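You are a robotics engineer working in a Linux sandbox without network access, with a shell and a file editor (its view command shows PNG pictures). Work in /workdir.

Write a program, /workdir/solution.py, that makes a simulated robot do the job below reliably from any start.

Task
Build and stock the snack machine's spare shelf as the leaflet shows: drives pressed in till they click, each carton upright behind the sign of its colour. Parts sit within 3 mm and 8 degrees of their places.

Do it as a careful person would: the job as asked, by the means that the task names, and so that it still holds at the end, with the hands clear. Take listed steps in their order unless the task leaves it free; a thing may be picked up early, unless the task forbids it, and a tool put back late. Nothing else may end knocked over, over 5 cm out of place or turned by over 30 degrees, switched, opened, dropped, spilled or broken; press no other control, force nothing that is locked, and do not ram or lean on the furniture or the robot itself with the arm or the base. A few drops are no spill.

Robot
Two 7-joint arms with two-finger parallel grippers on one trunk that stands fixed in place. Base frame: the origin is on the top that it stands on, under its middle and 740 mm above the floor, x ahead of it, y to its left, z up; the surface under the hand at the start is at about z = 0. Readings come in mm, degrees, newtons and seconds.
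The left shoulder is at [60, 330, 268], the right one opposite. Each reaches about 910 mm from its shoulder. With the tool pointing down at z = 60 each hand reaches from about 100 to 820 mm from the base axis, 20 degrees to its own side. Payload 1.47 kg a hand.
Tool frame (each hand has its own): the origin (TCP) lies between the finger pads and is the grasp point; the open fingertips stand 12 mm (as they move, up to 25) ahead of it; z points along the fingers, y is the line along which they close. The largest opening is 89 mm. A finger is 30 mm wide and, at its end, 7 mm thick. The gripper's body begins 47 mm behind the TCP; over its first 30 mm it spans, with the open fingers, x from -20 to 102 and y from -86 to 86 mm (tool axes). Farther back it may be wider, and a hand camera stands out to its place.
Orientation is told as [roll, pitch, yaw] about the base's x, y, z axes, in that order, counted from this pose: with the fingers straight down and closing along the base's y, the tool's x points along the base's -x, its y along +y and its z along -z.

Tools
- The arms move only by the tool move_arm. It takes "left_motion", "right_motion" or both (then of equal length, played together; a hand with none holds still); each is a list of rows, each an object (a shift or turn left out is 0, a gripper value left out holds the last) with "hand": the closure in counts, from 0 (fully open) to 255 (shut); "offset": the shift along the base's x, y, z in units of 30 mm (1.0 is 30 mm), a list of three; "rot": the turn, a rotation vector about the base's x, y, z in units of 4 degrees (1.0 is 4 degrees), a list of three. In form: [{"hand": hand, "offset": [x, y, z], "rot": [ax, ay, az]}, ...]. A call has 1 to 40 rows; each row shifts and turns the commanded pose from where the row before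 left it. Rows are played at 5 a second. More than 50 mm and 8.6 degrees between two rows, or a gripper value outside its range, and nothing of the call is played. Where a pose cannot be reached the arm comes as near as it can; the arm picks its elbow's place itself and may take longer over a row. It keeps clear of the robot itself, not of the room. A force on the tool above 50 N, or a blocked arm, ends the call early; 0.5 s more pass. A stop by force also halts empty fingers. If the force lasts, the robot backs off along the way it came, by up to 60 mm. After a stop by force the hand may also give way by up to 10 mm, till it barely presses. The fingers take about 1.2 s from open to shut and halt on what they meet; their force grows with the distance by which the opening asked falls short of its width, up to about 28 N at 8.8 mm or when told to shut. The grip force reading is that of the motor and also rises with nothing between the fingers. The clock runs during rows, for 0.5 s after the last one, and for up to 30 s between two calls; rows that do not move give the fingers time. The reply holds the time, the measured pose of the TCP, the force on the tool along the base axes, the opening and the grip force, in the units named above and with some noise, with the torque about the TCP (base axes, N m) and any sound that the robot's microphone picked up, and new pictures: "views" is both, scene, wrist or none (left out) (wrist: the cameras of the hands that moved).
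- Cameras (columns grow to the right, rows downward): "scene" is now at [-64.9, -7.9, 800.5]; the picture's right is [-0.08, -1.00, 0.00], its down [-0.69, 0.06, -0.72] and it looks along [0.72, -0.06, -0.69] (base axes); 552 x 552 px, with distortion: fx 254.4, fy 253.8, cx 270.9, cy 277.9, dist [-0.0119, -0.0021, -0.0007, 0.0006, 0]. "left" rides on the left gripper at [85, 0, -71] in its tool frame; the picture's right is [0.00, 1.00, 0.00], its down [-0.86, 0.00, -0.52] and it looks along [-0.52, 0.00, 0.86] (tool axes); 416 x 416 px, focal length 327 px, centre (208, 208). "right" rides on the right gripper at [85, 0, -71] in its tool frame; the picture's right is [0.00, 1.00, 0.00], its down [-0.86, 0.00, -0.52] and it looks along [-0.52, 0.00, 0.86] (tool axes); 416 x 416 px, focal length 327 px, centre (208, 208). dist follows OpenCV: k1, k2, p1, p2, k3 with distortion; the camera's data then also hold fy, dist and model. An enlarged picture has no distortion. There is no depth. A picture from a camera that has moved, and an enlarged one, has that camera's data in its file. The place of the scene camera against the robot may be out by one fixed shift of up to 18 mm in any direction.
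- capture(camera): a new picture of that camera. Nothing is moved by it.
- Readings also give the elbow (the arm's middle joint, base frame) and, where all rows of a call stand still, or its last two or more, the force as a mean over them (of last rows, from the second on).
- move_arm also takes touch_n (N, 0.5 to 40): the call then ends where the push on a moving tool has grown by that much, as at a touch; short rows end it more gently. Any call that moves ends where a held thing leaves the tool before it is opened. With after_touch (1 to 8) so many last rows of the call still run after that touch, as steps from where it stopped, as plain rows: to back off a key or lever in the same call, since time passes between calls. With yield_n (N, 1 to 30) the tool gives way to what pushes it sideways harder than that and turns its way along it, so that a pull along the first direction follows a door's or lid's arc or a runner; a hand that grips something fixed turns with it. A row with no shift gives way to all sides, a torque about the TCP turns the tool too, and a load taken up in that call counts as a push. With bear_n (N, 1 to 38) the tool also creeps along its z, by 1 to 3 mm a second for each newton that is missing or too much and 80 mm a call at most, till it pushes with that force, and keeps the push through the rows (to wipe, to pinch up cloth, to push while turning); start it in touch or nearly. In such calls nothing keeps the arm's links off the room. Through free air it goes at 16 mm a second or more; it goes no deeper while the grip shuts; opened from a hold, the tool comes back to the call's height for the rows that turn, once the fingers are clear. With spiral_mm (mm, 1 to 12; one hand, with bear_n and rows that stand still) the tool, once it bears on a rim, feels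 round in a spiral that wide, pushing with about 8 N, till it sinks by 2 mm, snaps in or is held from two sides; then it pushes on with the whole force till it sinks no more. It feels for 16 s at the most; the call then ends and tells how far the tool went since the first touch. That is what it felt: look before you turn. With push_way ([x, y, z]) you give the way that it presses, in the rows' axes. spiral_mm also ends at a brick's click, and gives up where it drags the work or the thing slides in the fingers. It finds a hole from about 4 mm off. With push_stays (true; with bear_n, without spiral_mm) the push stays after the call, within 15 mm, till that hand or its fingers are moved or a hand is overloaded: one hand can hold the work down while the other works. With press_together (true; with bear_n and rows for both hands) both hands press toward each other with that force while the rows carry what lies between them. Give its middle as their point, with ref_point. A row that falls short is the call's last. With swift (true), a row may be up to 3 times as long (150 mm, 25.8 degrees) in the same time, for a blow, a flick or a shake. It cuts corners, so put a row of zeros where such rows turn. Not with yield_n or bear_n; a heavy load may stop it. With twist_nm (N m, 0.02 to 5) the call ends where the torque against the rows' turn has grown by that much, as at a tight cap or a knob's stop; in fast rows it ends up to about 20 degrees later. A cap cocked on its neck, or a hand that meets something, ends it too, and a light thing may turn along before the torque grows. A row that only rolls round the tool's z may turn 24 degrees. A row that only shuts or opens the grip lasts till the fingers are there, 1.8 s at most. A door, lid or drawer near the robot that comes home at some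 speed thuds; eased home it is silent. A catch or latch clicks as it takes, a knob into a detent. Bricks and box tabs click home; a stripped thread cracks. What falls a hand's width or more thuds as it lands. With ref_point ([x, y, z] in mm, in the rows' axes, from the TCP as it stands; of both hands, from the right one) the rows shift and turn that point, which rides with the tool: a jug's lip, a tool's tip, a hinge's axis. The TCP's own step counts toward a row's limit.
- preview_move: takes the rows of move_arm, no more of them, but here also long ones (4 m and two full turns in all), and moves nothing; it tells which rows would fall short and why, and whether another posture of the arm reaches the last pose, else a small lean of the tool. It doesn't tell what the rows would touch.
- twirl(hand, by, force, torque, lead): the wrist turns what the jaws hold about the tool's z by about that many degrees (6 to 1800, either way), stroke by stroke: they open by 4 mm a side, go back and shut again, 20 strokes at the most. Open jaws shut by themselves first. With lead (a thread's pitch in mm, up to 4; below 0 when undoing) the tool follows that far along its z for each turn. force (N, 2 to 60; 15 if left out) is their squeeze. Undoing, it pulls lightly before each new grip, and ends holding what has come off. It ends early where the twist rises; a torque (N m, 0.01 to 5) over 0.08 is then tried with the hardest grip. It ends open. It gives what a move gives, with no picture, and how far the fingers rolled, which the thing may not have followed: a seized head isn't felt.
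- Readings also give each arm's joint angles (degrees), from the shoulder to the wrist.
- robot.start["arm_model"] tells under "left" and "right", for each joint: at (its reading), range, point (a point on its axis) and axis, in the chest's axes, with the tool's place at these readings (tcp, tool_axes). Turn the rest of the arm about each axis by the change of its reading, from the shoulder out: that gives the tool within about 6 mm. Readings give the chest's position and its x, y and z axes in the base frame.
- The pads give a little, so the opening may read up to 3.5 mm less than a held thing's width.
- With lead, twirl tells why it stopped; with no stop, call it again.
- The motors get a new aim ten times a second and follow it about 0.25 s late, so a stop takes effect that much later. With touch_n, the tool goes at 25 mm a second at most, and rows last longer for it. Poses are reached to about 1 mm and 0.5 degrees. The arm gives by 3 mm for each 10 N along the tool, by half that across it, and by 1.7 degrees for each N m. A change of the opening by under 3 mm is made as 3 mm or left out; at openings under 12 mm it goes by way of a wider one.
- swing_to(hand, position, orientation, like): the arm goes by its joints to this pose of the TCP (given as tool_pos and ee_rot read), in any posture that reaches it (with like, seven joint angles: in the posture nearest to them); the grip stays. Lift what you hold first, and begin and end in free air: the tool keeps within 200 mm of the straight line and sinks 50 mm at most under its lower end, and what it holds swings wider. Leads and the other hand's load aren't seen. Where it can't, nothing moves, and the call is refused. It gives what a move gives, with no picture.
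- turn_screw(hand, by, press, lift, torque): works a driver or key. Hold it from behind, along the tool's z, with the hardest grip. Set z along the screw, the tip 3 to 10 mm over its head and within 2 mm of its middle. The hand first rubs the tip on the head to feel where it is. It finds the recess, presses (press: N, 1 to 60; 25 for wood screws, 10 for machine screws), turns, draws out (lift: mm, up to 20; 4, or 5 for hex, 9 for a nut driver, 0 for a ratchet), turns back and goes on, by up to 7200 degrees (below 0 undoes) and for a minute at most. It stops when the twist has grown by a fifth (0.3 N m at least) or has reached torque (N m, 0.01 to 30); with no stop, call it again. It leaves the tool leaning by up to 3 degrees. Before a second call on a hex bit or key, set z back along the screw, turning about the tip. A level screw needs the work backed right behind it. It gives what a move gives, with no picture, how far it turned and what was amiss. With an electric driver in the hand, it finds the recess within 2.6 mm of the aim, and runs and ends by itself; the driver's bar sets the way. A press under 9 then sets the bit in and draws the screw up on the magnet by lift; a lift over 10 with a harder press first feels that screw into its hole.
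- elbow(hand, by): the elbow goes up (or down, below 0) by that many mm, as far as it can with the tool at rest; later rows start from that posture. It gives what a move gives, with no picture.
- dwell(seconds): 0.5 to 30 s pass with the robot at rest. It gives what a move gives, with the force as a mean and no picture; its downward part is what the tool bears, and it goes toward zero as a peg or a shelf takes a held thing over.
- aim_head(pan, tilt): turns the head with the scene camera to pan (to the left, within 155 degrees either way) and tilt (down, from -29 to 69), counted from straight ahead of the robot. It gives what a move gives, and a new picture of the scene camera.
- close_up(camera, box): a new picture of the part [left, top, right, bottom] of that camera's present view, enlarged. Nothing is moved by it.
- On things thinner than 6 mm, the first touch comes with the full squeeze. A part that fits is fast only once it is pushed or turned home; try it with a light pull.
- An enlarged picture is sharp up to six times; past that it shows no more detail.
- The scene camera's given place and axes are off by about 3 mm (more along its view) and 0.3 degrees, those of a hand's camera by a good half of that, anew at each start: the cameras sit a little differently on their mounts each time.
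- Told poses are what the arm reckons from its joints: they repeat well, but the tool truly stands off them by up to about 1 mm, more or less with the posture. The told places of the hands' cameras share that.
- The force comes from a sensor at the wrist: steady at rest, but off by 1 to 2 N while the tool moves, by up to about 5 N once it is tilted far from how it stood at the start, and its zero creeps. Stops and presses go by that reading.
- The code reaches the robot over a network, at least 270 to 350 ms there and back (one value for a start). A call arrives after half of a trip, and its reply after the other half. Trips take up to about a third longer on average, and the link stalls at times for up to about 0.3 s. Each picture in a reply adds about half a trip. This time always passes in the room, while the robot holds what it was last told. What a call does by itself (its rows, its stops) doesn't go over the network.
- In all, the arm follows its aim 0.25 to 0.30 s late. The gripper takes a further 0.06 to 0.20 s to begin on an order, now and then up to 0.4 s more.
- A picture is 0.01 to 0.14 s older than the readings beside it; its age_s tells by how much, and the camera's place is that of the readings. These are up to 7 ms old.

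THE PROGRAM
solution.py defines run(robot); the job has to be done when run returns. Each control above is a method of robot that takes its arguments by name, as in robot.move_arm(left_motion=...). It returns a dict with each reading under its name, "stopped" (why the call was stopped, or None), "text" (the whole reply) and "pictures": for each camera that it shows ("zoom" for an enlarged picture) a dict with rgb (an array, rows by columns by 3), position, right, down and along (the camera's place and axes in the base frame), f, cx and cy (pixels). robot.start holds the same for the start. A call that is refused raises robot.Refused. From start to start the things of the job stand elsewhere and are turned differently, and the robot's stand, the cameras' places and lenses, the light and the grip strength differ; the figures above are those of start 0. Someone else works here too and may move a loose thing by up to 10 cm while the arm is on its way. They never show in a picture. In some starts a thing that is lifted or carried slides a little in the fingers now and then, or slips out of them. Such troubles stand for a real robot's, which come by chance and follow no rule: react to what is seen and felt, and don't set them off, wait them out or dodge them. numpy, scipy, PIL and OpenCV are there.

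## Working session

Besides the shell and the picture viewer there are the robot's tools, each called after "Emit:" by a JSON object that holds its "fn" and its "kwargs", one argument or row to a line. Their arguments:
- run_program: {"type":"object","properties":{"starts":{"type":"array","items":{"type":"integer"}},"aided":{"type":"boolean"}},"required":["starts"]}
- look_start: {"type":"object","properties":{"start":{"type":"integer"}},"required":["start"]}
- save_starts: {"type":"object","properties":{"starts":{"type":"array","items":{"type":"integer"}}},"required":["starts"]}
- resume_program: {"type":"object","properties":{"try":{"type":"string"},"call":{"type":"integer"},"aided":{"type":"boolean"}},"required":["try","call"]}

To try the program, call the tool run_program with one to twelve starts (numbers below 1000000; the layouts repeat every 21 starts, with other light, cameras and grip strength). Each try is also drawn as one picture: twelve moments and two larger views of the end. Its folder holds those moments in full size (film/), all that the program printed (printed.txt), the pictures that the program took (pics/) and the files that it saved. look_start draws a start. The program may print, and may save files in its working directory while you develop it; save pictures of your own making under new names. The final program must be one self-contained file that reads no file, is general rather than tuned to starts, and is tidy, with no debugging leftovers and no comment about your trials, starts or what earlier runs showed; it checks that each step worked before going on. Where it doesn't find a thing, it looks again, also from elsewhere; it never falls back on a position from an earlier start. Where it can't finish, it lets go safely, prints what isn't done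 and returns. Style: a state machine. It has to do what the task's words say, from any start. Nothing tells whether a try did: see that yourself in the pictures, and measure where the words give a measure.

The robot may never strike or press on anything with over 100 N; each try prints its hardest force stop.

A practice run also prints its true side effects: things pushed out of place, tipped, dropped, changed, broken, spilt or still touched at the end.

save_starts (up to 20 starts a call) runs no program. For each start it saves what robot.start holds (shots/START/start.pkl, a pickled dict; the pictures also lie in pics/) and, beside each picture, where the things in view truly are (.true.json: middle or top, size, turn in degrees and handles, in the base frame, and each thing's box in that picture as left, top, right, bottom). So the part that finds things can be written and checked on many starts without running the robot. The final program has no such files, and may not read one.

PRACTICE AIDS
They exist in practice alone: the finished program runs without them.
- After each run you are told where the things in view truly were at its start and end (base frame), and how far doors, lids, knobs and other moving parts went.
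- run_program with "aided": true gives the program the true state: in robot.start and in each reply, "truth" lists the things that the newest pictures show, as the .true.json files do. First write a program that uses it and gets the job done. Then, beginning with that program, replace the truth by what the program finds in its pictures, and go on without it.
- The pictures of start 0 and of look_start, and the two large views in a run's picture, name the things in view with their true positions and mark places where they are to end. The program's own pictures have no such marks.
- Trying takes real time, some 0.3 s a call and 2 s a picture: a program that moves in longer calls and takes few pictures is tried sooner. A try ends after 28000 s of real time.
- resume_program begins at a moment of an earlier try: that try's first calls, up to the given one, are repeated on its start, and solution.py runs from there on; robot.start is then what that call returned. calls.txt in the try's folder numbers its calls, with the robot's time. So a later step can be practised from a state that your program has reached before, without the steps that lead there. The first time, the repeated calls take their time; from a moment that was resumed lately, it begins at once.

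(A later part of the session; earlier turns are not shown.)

```bash
cd /workdir; ls; wc src/*.py; cat mk.sh; cat dev.py
```

```text
base.py
cal.pkl
cases013.pkl
d1.txt
d2.txt
data.py
dev.py
drops.py
dry.py
dry2.py
dump.py
e1.py
e2.py
ed.py
ev.py
exp1.py
fake.py
lg.sh
lib.py
m1.py
m2.py
m3.py
m4.py
metro.py
mk.sh
mkcases.py
mkresume.py
mont.py
mount0.npy
mount0r.npy
pics
pk.py
prof
rect.py
replay.py
runs
sheet.py
shots
sim.py
slips.py
solution.py
src
src_v1
src_v2
start0
t1.py
t10.py
t11.py
t12.py
t13.py
t14.py
t15.py
t16.py
t17.py
t18.py
t19.py
t2.py
t3.py
t4.py
t4b.py
t5.py
t6.py
t7.py
t8.py
t9.py
tconf.py
tneg.py
tplan.py
tplate.py
tsolid.py
ttop.py
v
worlds.pkl
   219    965   8411 src/a_geom.py
   228   1454  12264 src/b_view.py
   189   1353   9676 src/c_things.py
   386   2696  21773 src/d_find.py
   235   1322  11554 src/e_arm.py
   353   2458  19719 src/f_plan.py
   355   2226  18834 src/g_cell.py
   424   2094  20246 src/h_job.py
  2389  14568 122477 total
#!/bin/bash
cat src/*.py $1 > solution.py


# ---- development logging
import pickle, time, traceback
np.set_printoptions(suppress=True, precision=1, linewidth=200)
_J = []; _n = [0, 0]; _LOG = []; _REC = []; _TR = {}
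def _say(*a): _LOG.append('[%.0f #%d] ' % (_J[0].cell.readings['time'], _n[0]) + ' '.join(map(str, a)))
def _r(v): return np.round(np.asarray(v, float), 2).tolist()
_K = (1, 1, 1, 57, 57, 57)
_call = Cell.call
def _c(self, name, **k):
    r = _call(self, name, **k); _n[0] += 1; _n[1] += len(r.get('pictures') or {})
    hp = [l for l in r['text'].split('\n') if l.startswith('hardest press')]
    if hp and hp != _TR.get('hp'): _TR['hp'] = hp; _say('  ! PRESSED', name, hp[0][-8:], self.left.read('joint angles'), self.right.read('joint angles'))
    if name == 'swing_to': _TR['swings'] = _TR.get('swings', 0) + 1
    if r.get('truth'): _TR['now'] = _TR.get('now', [])[-60:] + [(_n[0], t) for t in r['truth']]
    if r.get('stopped') and 'as was asked' not in str(r['stopped']) or r.get('heard'): _say('  !', name, str(r.get('stopped'))[:120], '|', r.get('heard'))
    return r
Cell.call = _c
def _true(p):
    c = [t for n, t in _TR.get('now', []) if n >= _n[0] - 2 and p.kind.name in t['name'] and (p.colour in t['name'] or len(p.kind.shapes) == 1)]
    if not c: return ''
    t = min(c, key=lambda t: np.linalg.norm(t['centre'] - p.centre)); e = p.centre - t['centre']
    return f" | err {e @ p.pose[:3, :3]} tilt {t.get('tilt')} yaw {t.get('yaw')}" if np.linalg.norm(e) < 40 else ' | none near'
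_vi = View.__init__
def _v(self, *a, **k): _vi(self, *a, **k); self.serial = _n[1]
View.__init__ = _v
_follow = Arm.follow
_DROP = {}; _P = dict(drive=.1, pusher=.15, divider=.3, guard=.4, sign=.35, carton=.25); _RNG = []; _LIMIT = 2600
_pinch = Job.pinch
def _p(self, arm, hold):
    if not _RNG: _RNG.append(np.random.default_rng(int(abs(self.cell.robot.start['left_tool_pos'][0] * 1000 + self.cell.robot.start['right_tool_pos'][1] * 10)) + 7))
    if self.part not in _DROP: _DROP[self.part] = int(_RNG[0].integers(4, 52)) if _RNG[0].random() < _P.get(self.part.kind.name, 0) else None
    ok = _pinch(self, arm, hold)
    if not ok: _say('  pinch failed', arm.width, hold.width)
    return ok
Job.pinch = _p
def _f(self, poses, opening=None, **k):
    if self.held and _DROP.get(self.held) is not None and 'views' not in k:
        i = _DROP[self.held]; _DROP[self.held] -= len(poses)
        if i < len(poses):
            _DROP[self.held] = None; i = min(i, 36); rows = self.rows(poses[:i + 2]); rows[i]['hand'] = counts_for(self.width + 12)
            r = self.cell.call('move_arm', **{self.side + '_motion': rows + [{}] * 2}, **k); self.aim = self.pose
            if self.width > 1: self.move(self.cell.aloft(self, self.aim), opening=self.width + 12); self.set_opening(0)
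            _say('  INJECTED drop', self.held.name, 'row', i, 'of', len(poses), self.held.centre); return dict(r, stopped='injected')
    r = _follow(self, poses, opening, **k)
    e = difference(self.pose, poses[-1], frame(poses[-1][:3, 3])) * _K
    if r['stopped'] and 'as was asked' in r['stopped']: _say('  touch', self.side, 'at', self.pose[:3, 3], 'short', e[:3], 'F', self.read('force'), 'T', _r(self.read('wrist_torque')))
    elif np.abs(e).max() > 2.5 and 'bear_n' not in k: _say('  SHORT', self.side, e, self.read('joint angles'), self.read('force'), [l for l in r['text'].split('\n') if not l.startswith(('left', 'right', 'chest', 'head', 'time'))])
    return r
Arm.follow = _f
def _state(c): return [(b.pose, getattr(b, 'place', None), getattr(b, 'last_seen', None)) for b in [c.deck, c.leaflet, c.tray, c.rack] + c.parts]
def _vm(v): return (v.serial, v.told, v.camera.mount, v.camera.gain, v.f, v.middle, [('hand' if b.shape is HAND else -b.shape.high[2] + 58 if len(b.shape.corners) == 1 else next(w for w in range(90) if finger_shape(w) is b.shape), b.pose) for b in v.extra])
def _wrap(cls, name, show):
    f = getattr(cls, name)
    def g(self, *a, **k):
        vs = next((x for x in a if isinstance(x, list) and x and isinstance(x[0], View)), [])
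        p = a[0].held if a and isinstance(a[0], Arm) else a[0] if a and isinstance(a[0], Part) else None
        _REC.append(dict(name=name, call=_n[0], views=[_vm(v) for v in vs], state=_state(self), part=self.parts.index(p) if p in self.parts else None,
                         tool=a[0].pose if a and isinstance(a[0], Arm) else None, more=[x for x in a if isinstance(x, np.ndarray)], truth=[t for n, t in _TR.get('now', []) if n >= _n[0] - 2]))
        i = len(_REC) - 1; pre = show(self, a, None, None); r = f(self, *a, **k); _say('  ', name, 'r%d' % i, show(self, a, r, pre)); return r
    setattr(cls, name, g)
_fit = fit; _last = []
def fit(*a, **k):
    r = _fit(*a, **k); _last[:] = [round(r, 2), a[0].pose]; return r
_fwd = Cell.fit_with_deck
def _w(self, part, *a):
    r = _fwd(self, part, *a); _last[:] = [round(r, 2), part.pose, _true(part)]; return r
Cell.fit_with_deck = _w
_cal = calibrate
def calibrate(*a, **k):
    r = _cal(*a, **k); _say('   calibrate %.2f' % r, difference(a[0].mount, np.eye(4), np.eye(4)) * _K, a[3].pose[:2, 3]); return r
_wrap(Cell, 'sight_load', lambda s, a, r, pre: 0 if pre is None else
      f"{r:.2f} n{len(a[1])} grip {difference(a[0].grip, inverse(_J[0].carry.hold.tool), np.eye(4)) * _K} deck {s.deck.pose[:2, 3]} {yaw_of(s.deck.pose):.2f}{_last[2]}")
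_wrap(Cell, 'follow_deck', lambda s, a, r, pre: 0 if pre is None else f"{r} {_last[0]} {s.deck.pose[:2, 3]} {yaw_of(s.deck.pose):.2f}")
_wrap(Cell, 'confirm', lambda s, a, r, pre: a[0].pose if pre is None else
      f"{a[0].name} {r} {_last[0]} {a[0].centre} moved {difference(_last[1], pre, frame(a[0].centre)) * _K}{_true(a[0])}")
_wrap(Cell, 'sits_right', lambda s, a, r, pre: 0 if pre is None else
      f"{a[0].name} {r} {_last[0]} off {difference(_last[1], a[0].pose, a[0].pose @ frame(a[0].shape.centre)) * _K}{_true(a[0])}")
_wrap(Cell, 'refresh', lambda s, a, r, pre: [p.pose is None for p in s.parts] if pre is None else
      'found ' + '; '.join(f"{p.name} {p.centre} {'' if p.pose[2, 2] > .99 else p.pose[2, :3].round(2).tolist()}" for p, m in zip(s.parts, pre) if m and p.pose is not None)
      + ' | missing ' + ','.join(p.name for p in s.parts if p.pose is None))
_print = print
def print(*a): _say('=', *a, *([traceback.format_exc()] if 'broke off' in a[0] else []))
def _save():
    open('log.txt', 'w').write('\n'.join(_LOG) + '\n'); pickle.dump(_REC, open('rec.pkl', 'wb'))
def _run(self):
    _J.append(self); state = State.SURVEY; seen = collections.Counter()
    try:
      while state is not State.DONE:
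        t = time.process_time(); nxt = self.step(state); c = self.carry; extra = ''; seen[state.name] += 1
        if nxt is State.APPROACH:
            extra = f"{self.part.name} {self.part.centre} {c.arm.side} to {'place' if c.final else 'relay' if c.relay else 'stage'} {c.target[:3, 3]} cost {c.cost:.1f} w{c.hold.width} open {c.take_opening}/{c.leave_opening} tilt {tilt_of(self.part.pose @ c.hold.tool):.0f}/{tilt_of(c.target @ c.hold.tool):.0f} tcp {c.hold.tool[:3, 3]}"
        if nxt is State.NUDGE: extra = f'{self.part.name} {self.part.centre} {self.push.arm.side} by {self.push.shift}'
        if state in (State.INSERT, State.PRESS) and c.arm.held:
            extra = f"off seat {c.arm.pose[:3, 3] - (self.goal() @ inverse(c.arm.grip))[:3, 3]} F {c.arm.read('force')}"
        if state in (State.GRASP, State.CARRY_OVER, State.HAND_OVER): extra = f"width {c.arm.width} F {c.arm.read('force')} grip {c.arm.read('grasp_force')}"
        _say(state.name, '>', nxt.name, extra, 'cpu %.0f' % (time.process_time() - t))
        state = nxt
        if self.cell.readings['time'] > _LIMIT: _say('= DEV TIME LIMIT'); break
    except Exception: _say('= CRASH', traceback.format_exc()); _print(traceback.format_exc()[-600:])
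    _save(); _print([l for l in _LOG if '] = ' in l][-1], {k: v for k, v in seen.items() if k in ('SEARCH', 'GRASP', 'PUT_BACK', 'LOST', 'NUDGE', 'LET_GO')})
Job.run = _run
```

```bash
cd /workdir; cat src/a_geom.py src/c_things.py src/e_arm.py
```

```text
import collections
import copy
import enum
import functools
import itertools
import math

import cv2
import numpy as np
from scipy.ndimage import maximum_filter1d
from scipy.spatial import ConvexHull
from scipy.spatial.distance import cdist
from scipy.spatial.transform import Rotation

# ---------------------------------------------------------------- poses (4 x 4, mm)

X, Y, Z = np.eye(3)
DOWN = np.diag([-1.0, 1.0, -1.0])


def turn(axis, degrees):
    """Rotation matrix about a unit axis."""
    return cv2.Rodrigues(np.asarray(axis, float) * math.radians(degrees))[0]


def frame(place=(0, 0, 0), axes=None):
    pose = np.eye(4)
    pose[:3, 3] = place
    if axes is not None:
        pose[:3, :3] = axes
    return pose


def flat(x, y, z, yaw):
    return frame((x, y, z), turn(Z, yaw))


def inverse(pose):
    return frame(-pose[:3, :3].T @ pose[:3, 3], pose[:3, :3].T)


def apply(pose, points):
    return np.asarray(points, float) @ pose[:3, :3].T + pose[:3, 3]


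def shifted(pose, by):
    return frame(pose[:3, 3] + by, pose[:3, :3])


def nudged(pose, step):
    """The pose after a small step (shift, rotation vector in radians) along its own axes."""
    return pose @ frame(step[:3], cv2.Rodrigues(np.asarray(step[3:6], float))[0])


def rotvec(axes):
    return Rotation.from_matrix(axes).as_rotvec()


def angle_of(axes):
    return math.degrees(math.acos(min(1.0, max(-1.0, (np.trace(axes[:3, :3]) - 1) / 2))))


def angle_between(a, b):
    return math.degrees(math.acos(min(1.0, max(-1.0, float(np.dot(a, b))))))


def yaw_of(pose):
    return math.degrees(math.atan2(pose[1, 0], pose[0, 0]))


def wrap(degrees):
    return (degrees + 180) % 360 - 180


def unit(vector):
    return vector / max(np.linalg.norm(vector), 1e-9)


def aligning(a, b):
    """Smallest rotation that takes the unit vector a to b."""
    axis = np.cross(a, b)
    if np.linalg.norm(axis) < 1e-9:
        return np.eye(3) if np.dot(a, b) > 0 else turn(unit(np.cross(a, X if abs(a[0]) < 0.9 else Y)), 180)
    return turn(unit(axis), angle_between(a, b))


def tool_axes(yaw, pitch=0.0, roll=0.0):
    return Rotation.from_euler("xyz", [roll, pitch, yaw], degrees=True).as_matrix() @ DOWN


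# ---------------------------------------------------------------- solids

def box(x, y, z, bevel=0.0):
    """Corners of a box given by three ranges, its edges bevelled if asked."""
    corners = np.array(list(itertools.product(x, y, z)), float)
    if not bevel:
        return corners
    inward = np.sign(corners.mean(0) - corners) * bevel
    return np.vstack([corners + inward * (1 - axis) for axis in np.eye(3)])


def block(centre, size, bevel=0.0):
    return box(*[(c - s / 2, c + s / 2) for c, s in zip(centre, size)], bevel=bevel)


def socket(x, y, inner, wall, floor, height, lead_in):
    """The four walls of a rectangular socket whose inner rim is chamfered."""
    profile = [(wall, floor), (wall, floor + height), (lead_in, floor + height),
               (0, floor + height - lead_in), (0, floor)]
    corners = [(1, 1), (-1, 1), (-1, -1), (1, -1), (1, 1)]
    return [np.array([(x + sx * (inner[0] / 2 + out), y + sy * (inner[1] / 2 + out), z)
                      for sx, sy in pair for out, z in profile])
            for pair in zip(corners, corners[1:])]


class Shape:
    """A solid made of convex pieces, each given as (material, corner points)."""

    def __init__(self, pieces):
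        self.materials = [material for material, _ in pieces]
        self.corners = [np.asarray(points, float) for _, points in pieces]
        self.vertices = np.vstack(self.corners)
        self.low, self.high = self.vertices.min(0), self.vertices.max(0)
        self.centre = (self.low + self.high) / 2
        self.radius = np.linalg.norm(self.vertices - self.centre, axis=1).max()
        self.planes, edges, sides, owners, first = [], [], [], [], 0
        for index, points in enumerate(self.corners):
            planes = []
            for plane in ConvexHull(points).equations:
                if not any(np.abs(plane - other).max() < 1e-5 for other in planes):
                    planes.append(plane)
            planes = np.array(planes)
            on = np.abs(points @ planes[:, :3].T + planes[:, 3]) < 1e-4
            for i, j in itertools.combinations(range(len(points)), 2):
                shared = np.flatnonzero(on[i] & on[j])
                if len(shared) == 2:
                    edges.append((first + i, first + j))
                    sides.append(planes[shared])
                    owners.append(index)
            self.planes.append(planes)
            first += len(points)
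        self.edges, self.edge_planes, self.edge_piece = np.array(edges), np.array(sides), np.array(owners)
        self.piece_low = np.array([points.min(0) for points in self.corners])
        self.piece_high = np.array([points.max(0) for points in self.corners])

    def cast(self, origin, rays):
        """Distance along each unit ray to the solid, and the piece that it meets."""
        reach, met = np.full(len(rays), np.inf), np.full(len(rays), -1)
        with np.errstate(divide="ignore", invalid="ignore"):
            slow = 1 / rays.T
            for index, planes in enumerate(self.planes):
                a = (self.piece_low[index] - origin)[:, None] * slow
                b = (self.piece_high[index] - origin)[:, None] * slow
                near = np.flatnonzero(np.minimum(a, b).max(0) <= np.maximum(a, b).min(0))
                if not len(near):
                    continue
                rate = planes[:, :3] @ rays[near].T
                at = -(planes[:, :3] @ origin + planes[:, 3])[:, None] / rate
                enter = np.where(rate < 0, at, -np.inf).max(0)
                leave = np.where(rate >= 0, at, np.inf).min(0)
                hit = (enter < leave) & (enter > 0) & (enter < reach[near])
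                reach[near[hit]], met[near[hit]] = enter[hit], index
        return reach, met

    def gap(self, points, within=30.0):
        """Least distance of points from the solid (negative inside), capped at `within`."""
        least = within
        points = points[np.all((points > self.low - within) & (points < self.high + within), axis=1)]
        if not len(points):
            return least
        low, high = points.min(0), points.max(0)
        for index in np.flatnonzero(np.all((self.piece_low - within < high) & (self.piece_high + within > low), axis=1)):
            planes = self.planes[index]
            least = min(least, (planes[:, :3] @ points.T + planes[:, 3:]).max(0).min())
        return least

    def skin(self):
        """Points all over the surface, a few mm apart."""
        lines = [np.linspace(a, b, int(np.linalg.norm(b - a) / 3) + 2) for a, b in self.vertices[self.edges]]
        for planes, low, high in zip(self.planes, self.piece_low, self.piece_high):
            grid = np.stack(np.meshgrid(*[np.arange(a, b + 8, 8) for a, b in zip(low, high)]), -1).reshape(-1, 3)
            heights = grid @ planes[:, :3].T + planes[:, 3]
            near = np.abs(heights.max(1)) < 4
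            points = grid[near] - planes[heights[near].argmax(1), :3] * heights[near].max(1)[:, None]
            lines.append(points[(points @ planes[:, :3].T + planes[:, 3]).max(1) < 0.01])
        return np.vstack(lines)


class Body:
    """A shape at a pose."""

    def __init__(self, shape, pose, name=""):
        self.shape, self.pose, self.name = shape, pose, name

    @property
    def centre(self):
        return apply(self.pose, self.shape.centre)

    @property
    def vertices(self):
        return apply(self.pose, self.shape.vertices)


def cast(bodies, origin, rays):
    """First hit of each ray: distance, index of the body (-1 for none) and its material."""
    reach, met = np.full(len(rays), np.inf), np.full(len(rays), -1)
    material = np.full(len(rays), -1)
    for index, body in enumerate(bodies):
        to = body.centre - origin
        near = np.flatnonzero(to @ to - (rays @ to) ** 2 < body.shape.radius ** 2)
        if not len(near):
            continue
        t, piece = body.shape.cast(apply(inverse(body.pose), origin), rays[near] @ body.pose[:3, :3])
        hit = t < reach[near]
        reach[near[hit]], met[near[hit]] = t[hit], index
        material[near[hit]] = np.array([MATERIAL[name] for name in body.shape.materials])[piece[hit]]
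    return reach, met, material


# ---------------------------------------------------------------- the things of the job

LANE_PITCH = 85.1
LANES = (-LANE_PITCH, 0.0, LANE_PITCH)
LANE_COLOURS = ("red", "green", "blue")
TOP, SEAT, TRAY_TOP = 6.0, 6.6, 8.0  # heights of the deck's floor, of what stands on it and of both trays

# Places in the deck's frame: x runs from left to right as seen from the front, y to the back.
PLACES = {"drive": [flat(x, 64.2, SEAT, 0) for x in LANES],
          "pusher": [flat(x, -2.3, SEAT, 0) for x in LANES],
          "divider": [flat(k * LANE_PITCH, 13.1, SEAT, 90) for k in (-1.5, -0.5, 0.5, 1.5)],
          "guard": [flat(0, -63.1, SEAT, 0)],
          "sign": [flat(x, -88.2, SEAT, 0) for x in LANES],
          "carton": [flat(x, -40.0, SEAT, 0) for x in LANES]}
BUILD_ORDER = ("drive", "pusher", "divider", "guard", "sign", "carton")

# Slots of the rack tray, in its own frame.
RACKS = {"divider": [flat(-70, y, TRAY_TOP, 0) for y in (90, 30, -30, -90)],
         "guard": [flat(50, 0, TRAY_TOP, 90)],
         "sign": [flat(110, y, TRAY_TOP, 90) for y in (85, 0, -85)]}


# The leaflet's sheet in the frame of its stand: x to the reader's right, y up the sheet.
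BOARD = frame((0, 0, 4), np.column_stack([Y, turn(Y, -30) @ Z, turn(Y, -30) @ X]))
PLAN_PANEL = ((75, 205), (10, 90))  # the part of the sheet that shows the finished shelf from above


def deck_shape():
    pieces = [("plate", box((-137.5, 137.5), (-95, 95), (3.5, TOP)))]
    walls = socket(0, -63.1, (251.4, 5.2), 2.5, TOP, 9, 1.5)
    for x in LANES:
        walls += socket(x, 64.2, (45.3, 31.3), 3, TOP, 8, 1.5) + socket(x, -88.2, (52.2, 4.8), 2.6, TOP, 10, 1.5)
        peg = np.vstack([block((x, 2, 11.2), (12, 20, 10.4)), block((x, 2, 19), (7, 15, 0))[::2]])
        pieces += [("black", peg), ("black", box((x - 5, x + 5), (-56, 45), (TOP, TOP + 0.2)))]
    for place in PLACES["divider"]:
        walls += socket(place[0, 3], 13.1, (4.2, 131.6), 2.5, TOP, 11, 1.5)
    return Shape(pieces + [("rim", wall) for wall in walls])


def rack_tray_shape():
    pieces = [box((-150, 150), (-135, 135), (0, TRAY_TOP))]
    for kind, inner in (("divider", (134, 7)), ("guard", (254, 8)), ("sign", (54, 7))):
        for slot in RACKS[kind]:
            pieces += [apply(slot, wall) for wall in socket(0, 0, inner, 2, 0, 8, 0.1)]
    return Shape([("wood", points) for points in pieces])


def drive_shape():
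    ring = [(11.6 * math.cos(a), 11.6 * math.sin(a), z) for a in np.arange(12) * math.pi / 6 for z in (34, 39)]
    return Shape([("black", box((-22, 22), (-15, 15), (0, 34), bevel=1.1)), ("gear", ring)])


def pusher_shape():
    rib = [(x, y, z) for x in (-1.5, 1.5) for y, z in ((-15.2, 17.3), (16.5, 17.3), (-15.2, 44))]
    return Shape([("orange", box((-28, 28), (-20, -15.2), (0.2, 62.2), bevel=1.1)),
                  ("orange", box((-11.6, 11.6), (-15.2, 20), (0, 17.3))), ("orange", rib)])


def divider_shape():
    arc = [(53 + 12 * math.cos(a), 36 + 12 * math.sin(a)) for a in np.linspace(0, math.pi / 2, 4)]
    return Shape([("steel", [(side * x, y, z) for side in (-1, 1) for y in (-1.5, 1.5) for x, z in arc + [(65, 0)]])])


def leaflet_shape():
    board = apply(BOARD, box((-210, 210), (0, 297), (-3, 0)))
    ribs = [[(x, y + side, z) for side in (-2, 2) for x, z in ((-10, 3), (-180, 3), (-120, 195))] for y in (-128, 128)]
    return Shape([("stand", box((-195, -4), (-210, 210), (0, 3))), ("stand", ribs[0]), ("stand", ribs[1]), ("paper", board)])


def gap_to_sheet(leaflet, points):
    local = apply(inverse(leaflet.pose @ BOARD), points)
    return np.linalg.norm(local - np.clip(local, (-210, 0, -3), (210, 297, 0)), axis=1).min()


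def slab(material, length, thickness, height):
    return Shape([(material, block((0, 0, height / 2), (length, thickness, height)))])


TABLE = Body(Shape([("table", box((-150, 702), (-750, 750), (-20, 0)))]), np.eye(4), "table")
WORKTOP = np.array([(200, -680), (705, 680)])  # corners of the area in which things are looked for
DECK = deck_shape()
LEAFLET = leaflet_shape()
RACK_TRAY = rack_tray_shape()
PLAIN_TRAY = Shape([("wood", box((-150, 150), (-135, 135), (0, TRAY_TOP)))])

UPRIGHT, ON_FRONT, ON_BACK = np.eye(3), turn(X, 90), turn(X, -90)
ON_SIDES, UPSIDE_DOWN = [turn(Y, 90), turn(Y, -90)], turn(X, 180)


class Kind:
    """A sort of part. Its frame has the origin in the middle of its underside and -y to the front.

    Each of its `faces` is a pair of flats to pinch: (axis across them, ranges of the box between them, dislike).
    `rests` are the ways it can lie, and `rim` is how far it has to sink to reach its place. `marks` are the
    ranges of x and z in which its front and back are printed white; they tell its top from its bottom.
    """

    def __init__(self, name, shapes, faces, rests, rim, marks=(), reversible=True):
        self.name, self.shapes, self.faces, self.rests, self.rim, self.marks = name, shapes, faces, rests, rim, marks
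        self.flips = [np.eye(4), flat(0, 0, 0, 180)] if reversible else [np.eye(4)]
        self.shape, self.thin = next(iter(shapes.values())), name in RACKS


def flats(shape, *dislikes):
    """The pairs of faces of a shape's first piece, across x, y and z."""
    ranges = np.column_stack([shape.piece_low[0], shape.piece_high[0]])
    return [(axis, ranges, dislike) for axis, dislike in enumerate(dislikes) if dislike is not None]


DRIVE, PUSHER, DIVIDER, GUARD = drive_shape(), pusher_shape(), divider_shape(), slab("white", 250, 3.8, 34)
SIGNS = {colour: slab(colour, 50, 3, 28) for colour in LANE_COLOURS}
CARTONS = {colour: slab(colour, 65.8, 29.6, 95) for colour in LANE_COLOURS}
KINDS = {kind.name: kind for kind in (
    Kind("drive", {"black": DRIVE}, flats(DRIVE, 0.2, 0) + [(2, np.array([(-9, 9), (-9, 9), (0, 39)]), 1)],
         [UPRIGHT, ON_FRONT, ON_SIDES[0], UPSIDE_DOWN], rim=8),
    Kind("pusher", {"orange": PUSHER}, flats(PUSHER, 1.5, 0) + [(0, np.array([(-11.6, 11.6), (-15, 20), (0, 17.3)]), 0.5)],
         [UPRIGHT, ON_FRONT, turn(X, -129), turn(X, -24.5) @ ON_SIDES[0], turn(X, -24.5) @ ON_SIDES[1]],
         rim=13, reversible=False),
    Kind("divider", {"steel": DIVIDER}, flats(DIVIDER, None, 0), [UPRIGHT, ON_FRONT], rim=11),
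    Kind("guard", {"white": GUARD}, flats(GUARD, None, 0), [UPRIGHT, ON_FRONT], rim=9),
    Kind("sign", SIGNS, flats(SIGNS["red"], None, 0), [UPRIGHT, ON_FRONT], rim=10, marks=[((-21, 21), (16, 21))]),
    Kind("carton", CARTONS, flats(CARTONS["red"], 1, 0), [UPRIGHT, ON_FRONT, ON_SIDES[0]], rim=62,
         marks=[((-9, 9), (20, 28)), ((-24, 24), (75, 82))]))}


class Part(Body):
    """A part of the kit. Its pose is None while it is not known where it is."""

    def __init__(self, kind, colour, pose=None):
        super().__init__(kind.shapes[colour], pose, f"{colour} {kind.name}" if len(kind.shapes) > 1 else kind.name)
        self.kind, self.colour = kind, colour
        self.place = None  # its place in the deck's frame, once it is fitted
        self.last_seen = None
        self.latched = False  # whether a drive was heard to click

    def lose(self):
        self.last_seen, self.pose, self.place = self.centre * (1, 1, 0) + 25 * Z, None, None


# ---------------------------------------------------------------- the gripper

WIDEST = 88.8
CAMERA_PLACE, CAMERA_ALONG = np.array([85.0, 0, -71]), np.array([-0.5168, 0, 0.8561])
FINGERTIPS = Shape([("finger", points * (1, side, 1)) for side in (-1, 1) for points in (
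    box((-13.75, 14), (44.35, 47), (-20, 10.75)), box((-14, 15), (46.4, 52.4), (-20, 11.45)))])  # fully open
HAND = Shape([("finger", points) for points in (  # palm, plug, camera, bracket and wrist, with a little to spare
    np.vstack([box((-25, 33), (-52, 52), (-45, -46)), box((-41, 41), (-48, 48), (-150, -130))]),
    box((-63, -30), (-20, 20), (-128, -76)),
    box((71, 115), (-17, 17), (-105, -61)),
    np.vstack([box((35, 40), (-10, 10), (-134, -113)), box((80, 85), (-10, 10), (-104, -84))]),
    box((-50, 50), (-50, 50), (-250, -150), bevel=12))])


def tip_length(width):
    """How far the fingertips stand ahead of the TCP at this opening."""
    return math.sqrt(54 ** 2 - (width / 2 - 9.4) ** 2) - 28.8


@functools.cache
def finger_shape(width):
    """The fingers with their links at this opening, in the tool's frame."""
    half, tip = width / 2, tip_length(width)
    knuckle = [np.interp(width, (0, 30, 59, 89), values) for values in ((49, 63, 74, 83), (-38, -44, -52, -66))]
    joint = box((-14, 14), (half + 2, half + 18), (tip - 53, tip - 39))
    pieces = [box((-15, 15), (half, half + 8), (tip - 39, tip)),
              box((-11, 11), (half + 8, half + 13), (tip - 39, tip - 11)),
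              np.vstack([joint, box((-14, 14), (9, 22), (-60, -48))]),
              np.vstack([joint, box((-8, 8), (knuckle[0] - 10, knuckle[0] + 1), (knuckle[1] - 14, knuckle[1] + 2))])]
    return Shape([("finger", points * (1, side, 1)) for side in (-1, 1) for points in pieces])


@functools.cache
def limb_shape(length):
    return Shape([("unknown", box((-58, 58), (-58, 58), (-58, length + 58), bevel=30))])


@functools.cache
def gripper_points(width, opening):
    """Points of the whole gripper as its fingers move between these two openings."""
    return np.vstack([finger_shape(width).skin, finger_shape(opening).skin, HAND.skin])


@functools.cache
def gripper_corners(width):
    """A few of the gripper's outermost points: enough to rule out most poses that it can't take."""
    return np.vstack([np.vstack([corners[:8] for corners in finger_shape(width).corners[::4]]),
                      np.vstack([corners[8:] for corners in finger_shape(width).corners[3::4]]),
                      HAND.corners[0], HAND.corners[2]])

# ---------------------------------------------------------------- the arms

class Chain:
    """Kinematics of one arm, from the model that the robot tells."""

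    def __init__(self, model, chest):
        self.at, self.range = np.array(model["at"]), np.array(model["range"])
        self.points = apply(chest, model["point"])
        self.axes = np.array([unit(chest[:3, :3] @ axis) for axis in np.array(model["axis"])])
        self.tool = chest @ frame(model["tcp"], Rotation.from_matrix(np.array(model["tool_axes"]).T).as_matrix())
        self.shoulder, self.sense = self.points[0], np.sign(self.axes[0, 2])
        self.span = np.linalg.norm(np.diff(self.points[[1, 3, 5]], axis=0), axis=1).sum()
        wrist = apply(inverse(self.tool), self.points[5])
        self.wrist_back, self.wrist_aside = -wrist[2], np.linalg.norm(wrist[:2])

    def slack(self, poses):
        """About how much farther the arm could stretch than these tool poses ask."""
        out = poses[..., :3, 3] - self.wrist_back * poses[..., :3, 2] - self.shoulder
        along = np.sum(out * poses[..., :3, 2], -1)
        return self.span - np.hypot(along, np.sqrt(np.maximum(np.sum(out * out, -1) - along ** 2, 0)) - self.wrist_aside)

    def forward(self, angles):
        axes, place = np.eye(3), np.zeros(3)
        points, lines = np.empty((7, 3)), np.empty((7, 3))
        for joint in range(7):
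            points[joint], lines[joint] = axes @ self.points[joint] + place, axes @ self.axes[joint]
            axes = axes @ turn(self.axes[joint], angles[joint] - self.at[joint])
            place = points[joint] - axes @ self.points[joint]
        return frame(place, axes) @ self.tool, points, lines

    def bearing(self, pose):
        """Direction from the shoulder to the wrist, in degrees."""
        wrist = apply(pose, (0, 0, -230)) - self.shoulder
        return math.degrees(math.atan2(wrist[1], wrist[0]))

    def solve(self, pose, swivel=0.0):
        """Joint angles for a tool pose with the elbow up, or None."""
        if self.slack(pose) < 0:
            return None
        angles = np.array([self.sense * self.bearing(pose) - swivel, 20, swivel, 95, 0, 75, 0.0])
        tool = self.forward(angles)[0]
        angles[6] = -self.sense * wrap(heading(pose) - heading(tool))
        free = [0, 1, 3, 4, 5, 6]
        for _ in range(25):
            tool, points, lines = self.forward(angles)
            error = np.concatenate([pose[:3, 3] - tool[:3, 3], 200 * cv2.Rodrigues(pose[:3, :3] @ tool[:3, :3].T)[0][:, 0]])
            if np.linalg.norm(error) < 0.5:
                angles[6] = wrap(angles[6])
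                inside = (angles > self.range[:, 0] + 4) & (angles < self.range[:, 1] - 4)
                return angles if inside[:6].all() and abs(angles[6]) < 168 and angles[3] > 36 else None
            slopes = np.hstack([np.cross(lines, tool[:3, 3] - points), 200 * lines]).T[:, free]
            step = np.degrees(np.linalg.solve(slopes.T @ slopes + 60 * np.eye(6), slopes.T @ error))
            angles[free] += step * min(1.0, 25 / np.abs(step).max())
            angles[3] = max(angles[3], 26)
        return None

    def links(self, angles):
        """Points along the upper arm, the forearm and the wrist."""
        tool, points, _ = self.forward(angles)
        joints = [points[1], points[3], points[4], apply(tool, (0, 0, -230))]
        return np.vstack([np.linspace(a, b, 9)[1:] for a, b in zip(joints, joints[1:])])


def lean_of(pose):
    """The rotation that takes a tool pointing straight down to this one's direction."""
    return aligning(-Z, pose[:3, 2])


def heading(pose):
    """The tool's yaw once its lean is taken out."""
    return yaw_of(lean_of(pose).T @ pose[:3, :3] @ DOWN)


def straight(start, end, step=45.0, spin=None, about=None):
    """Poses on the straight way from start to end, or on the arc about a point.

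    `spin` is the turn about the vertical, if not the short one.
    """
    spin = wrap(heading(end) - heading(start)) if spin is None else spin
    leans = rotvec(lean_of(start)), rotvec(lean_of(end))

    def place(share):
        line = start[:3, 3] * (1 - share) + end[:3, 3] * share
        if about is None:
            return line
        radius = math.dist(start[:2, 3], about[:2]) * (1 - share) + math.dist(end[:2, 3], about[:2]) * share
        return (*about[:2] + radius * unit(line[:2] - about[:2]), line[2])

    def poses(count):
        return [frame(place(s), cv2.Rodrigues(leans[0] * (1 - s) + leans[1] * s)[0] @ tool_axes(heading(start) + spin * s))
                for s in np.linspace(0, 1, count + 1)]

    trial = poses(8)
    turning = 8 * max(angle_of(a[:3, :3].T @ b[:3, :3]) for a, b in zip(trial, trial[1:]))
    return poses(max(1, math.ceil(max(np.linalg.norm(end[:3, 3] - start[:3, 3]) / step, turning / 8.3))))[1:]


def looking_at(point, distance, yaw, pitch):
    """The tool pose whose camera has the point in its middle."""
    axes = tool_axes(yaw, pitch)
    return frame(np.asarray(point, float) - axes @ (CAMERA_PLACE + CAMERA_ALONG * distance), axes)


def counts_for(width):
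    return 255 if width <= 0 else int(round(np.clip((WIDEST - width) / 0.35, 0, 255)))


class Arm:
    """One arm with its gripper and camera."""

    def __init__(self, cell, side):
        self.cell, self.side = cell, side
        start = cell.robot.start
        self.chain = Chain(start["arm_model"][side], frame(start["chest position"], np.array(start["chest axes"]).T))
        self.sign = 1 if side == "left" else -1
        self.aim = self.pose  # the commanded pose, which the arm settles around
        self.rest = frame((420, self.sign * 430, 370), tool_axes(self.sign * 150))
        self.camera, self.bracket = Camera(), inverse(self.pose) @ told_pose(start["pictures"][side])
        self.wide = View(start["pictures"][side], self.camera, self.pose @ self.bracket)
        self.held, self.grip = None, None  # the part in the fingers and its pose in the tool's frame

    def read(self, name):
        return np.array(self.cell.readings[f"{self.side}_{name}"], float)

    @property
    def pose(self):
        roll, pitch, yaw = self.read("ee_rot")
        return frame(self.read("tool_pos"), tool_axes(yaw, pitch, roll))

    @property
    def width(self):
        return float(self.read("gripper_width"))

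    @property
    def fingers(self):
        return Body(finger_shape(int(np.clip(round(self.width), 0, 89))), self.pose)

    @property
    def limbs(self):
        """Generous bodies round the upper arm, the forearm and the wrist."""
        joints = self.chain.forward(self.read("joint angles"))[1][[1, 3, 4]]
        ends = [*joints, apply(self.pose, -230 * Z)]
        return [Body(limb_shape(round(np.linalg.norm(b - a), -1)), frame(a, aligning(Z, unit(b - a))))
                for a, b in zip(ends, ends[1:])]

    @property
    def bulk(self):
        """Points of the hand and of what it holds, in the tool's frame."""
        load = [apply(self.grip, self.held.shape.skin)] if self.held else []
        return np.vstack([self.fingers.shape.vertices, HAND.skin[::8]] + load)

    def is_at(self, pose, within=2.5):
        return np.linalg.norm(self.pose[:3, 3] - pose[:3, 3]) < within and angle_of(inverse(self.pose) @ pose) < within

    def strain(self, pose, leaflet):
        """What it costs the arm to hold this pose; infinite if it is out of reach or too near the leaflet."""
        angles = self.chain.solve(pose)
        if angles is None:
            return math.inf
        gap = gap_to_sheet(leaflet, self.chain.links(angles))
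        return math.inf if gap < 64 else max(0, 55 - angles[3]) / 15 + (max(0, 95 - gap) / 20) ** 2

    def skeleton(self, pose):
        """Points along the middle of the arm and the hand, for a pose within reach."""
        angles = self.chain.solve(pose)
        hand = apply(pose, [(0, 0, 0), (0, 0, -75), (0, 0, -150), CAMERA_PLACE])
        return hand if angles is None else np.vstack([self.chain.links(angles), hand])

    def spin_to(self, pose):
        """The turn about the vertical to this pose that keeps the last joint within its range."""
        short = wrap(heading(pose) - heading(self.aim))
        angles = self.chain.solve(pose)
        last = angles[6] if angles is not None else self.sign * (heading(pose) - self.chain.bearing(pose)) % 360 - 180
        wanted = self.sign * (last - self.read("joint angles")[6]) + self.chain.bearing(pose) - self.chain.bearing(self.aim)
        return short + 360 * round((wanted - short) / 360)

    def rows(self, poses):
        return [{"offset": ((b[:3, 3] - a[:3, 3]) / 30).tolist(),
                 "rot": (np.degrees(rotvec(b[:3, :3] @ a[:3, :3].T)) / 4).tolist()}
                for a, b in zip([self.aim] + poses, poses)]

    def arrived(self, aim, trust=0.2):
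        """Keep the estimate of the commanded pose in step with the measured one."""
        pose = self.pose
        off = np.concatenate([pose[:3, 3] - aim[:3, 3], rotvec(pose[:3, :3] @ aim[:3, :3].T)])
        self.aim = frame(aim[:3, 3] + trust * off[:3], cv2.Rodrigues(trust * off[3:])[0] @ aim[:3, :3])

    def follow(self, poses, opening=None, **options):
        """Move through the poses, one row each. Ends at a stop or where the arm falls short; gives the last reply."""
        poses = straight(self.aim, poses[0], 49) + poses[1:]
        for first in range(0, len(poses), 40):
            part = poses[first:first + 40]
            rows = self.rows(part)
            if opening is not None:
                rows[0]["hand"] = counts_for(opening)
            reply = self.cell.call("move_arm", **{f"{self.side}_motion": rows}, **options)
            if reply["stopped"] or not self.is_at(part[-1], 5):
                self.aim = self.pose
                break
            self.arrived(part[-1])
        return reply

    def swing(self, pose):
        """Go by the joints to this pose, with the elbow straight up, so high that the hand doesn't dip on the way."""
        angles, now = self.chain.solve(pose), self.read("joint angles")
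        if angles is None:
            return
        lowest = min(apply(self.chain.forward(now + share * (angles - now))[0], self.bulk)[:, 2].min()
                     for share in np.linspace(0, 1, 9))
        rise = Z * max(0.0, CRUISE - 8 - lowest)
        if rise.any():
            self.move(shifted(self.aim, rise))
        orientation = Rotation.from_matrix(pose[:3, :3] @ DOWN).as_euler("xyz", degrees=True)
        self.cell.call("swing_to", hand=self.side, position=(pose[:3, 3] + rise).tolist(),
                       orientation=orientation.tolist(), like=angles.tolist())
        self.arrived(shifted(pose, rise))

    def square_up(self):
        """Left to itself the elbow wanders aside: bring it back up while the hand is empty and aloft."""
        angles, now = self.chain.solve(self.aim), self.read("joint angles")
        aloft = apply(self.aim, self.bulk)[:, 2].min() > CRUISE - 8
        if aloft and not self.held and angles is not None and abs(now[2]) > 25 and abs(angles[6] - now[6]) < 90:
            self.swing(self.aim)

    def move(self, pose, step=45.0, **options):
        return self.follow(straight(self.aim, pose, step), **options)

    def set_opening(self, width):
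        return self.cell.call("move_arm", **{f"{self.side}_motion": [{"hand": counts_for(width)}]})

    def look(self):
        picture = self.follow([self.aim], views="wrist")["pictures"][self.side]
        return View(picture, self.camera, self.pose @ self.bracket, [self.fingers], self.cell.trays)
```

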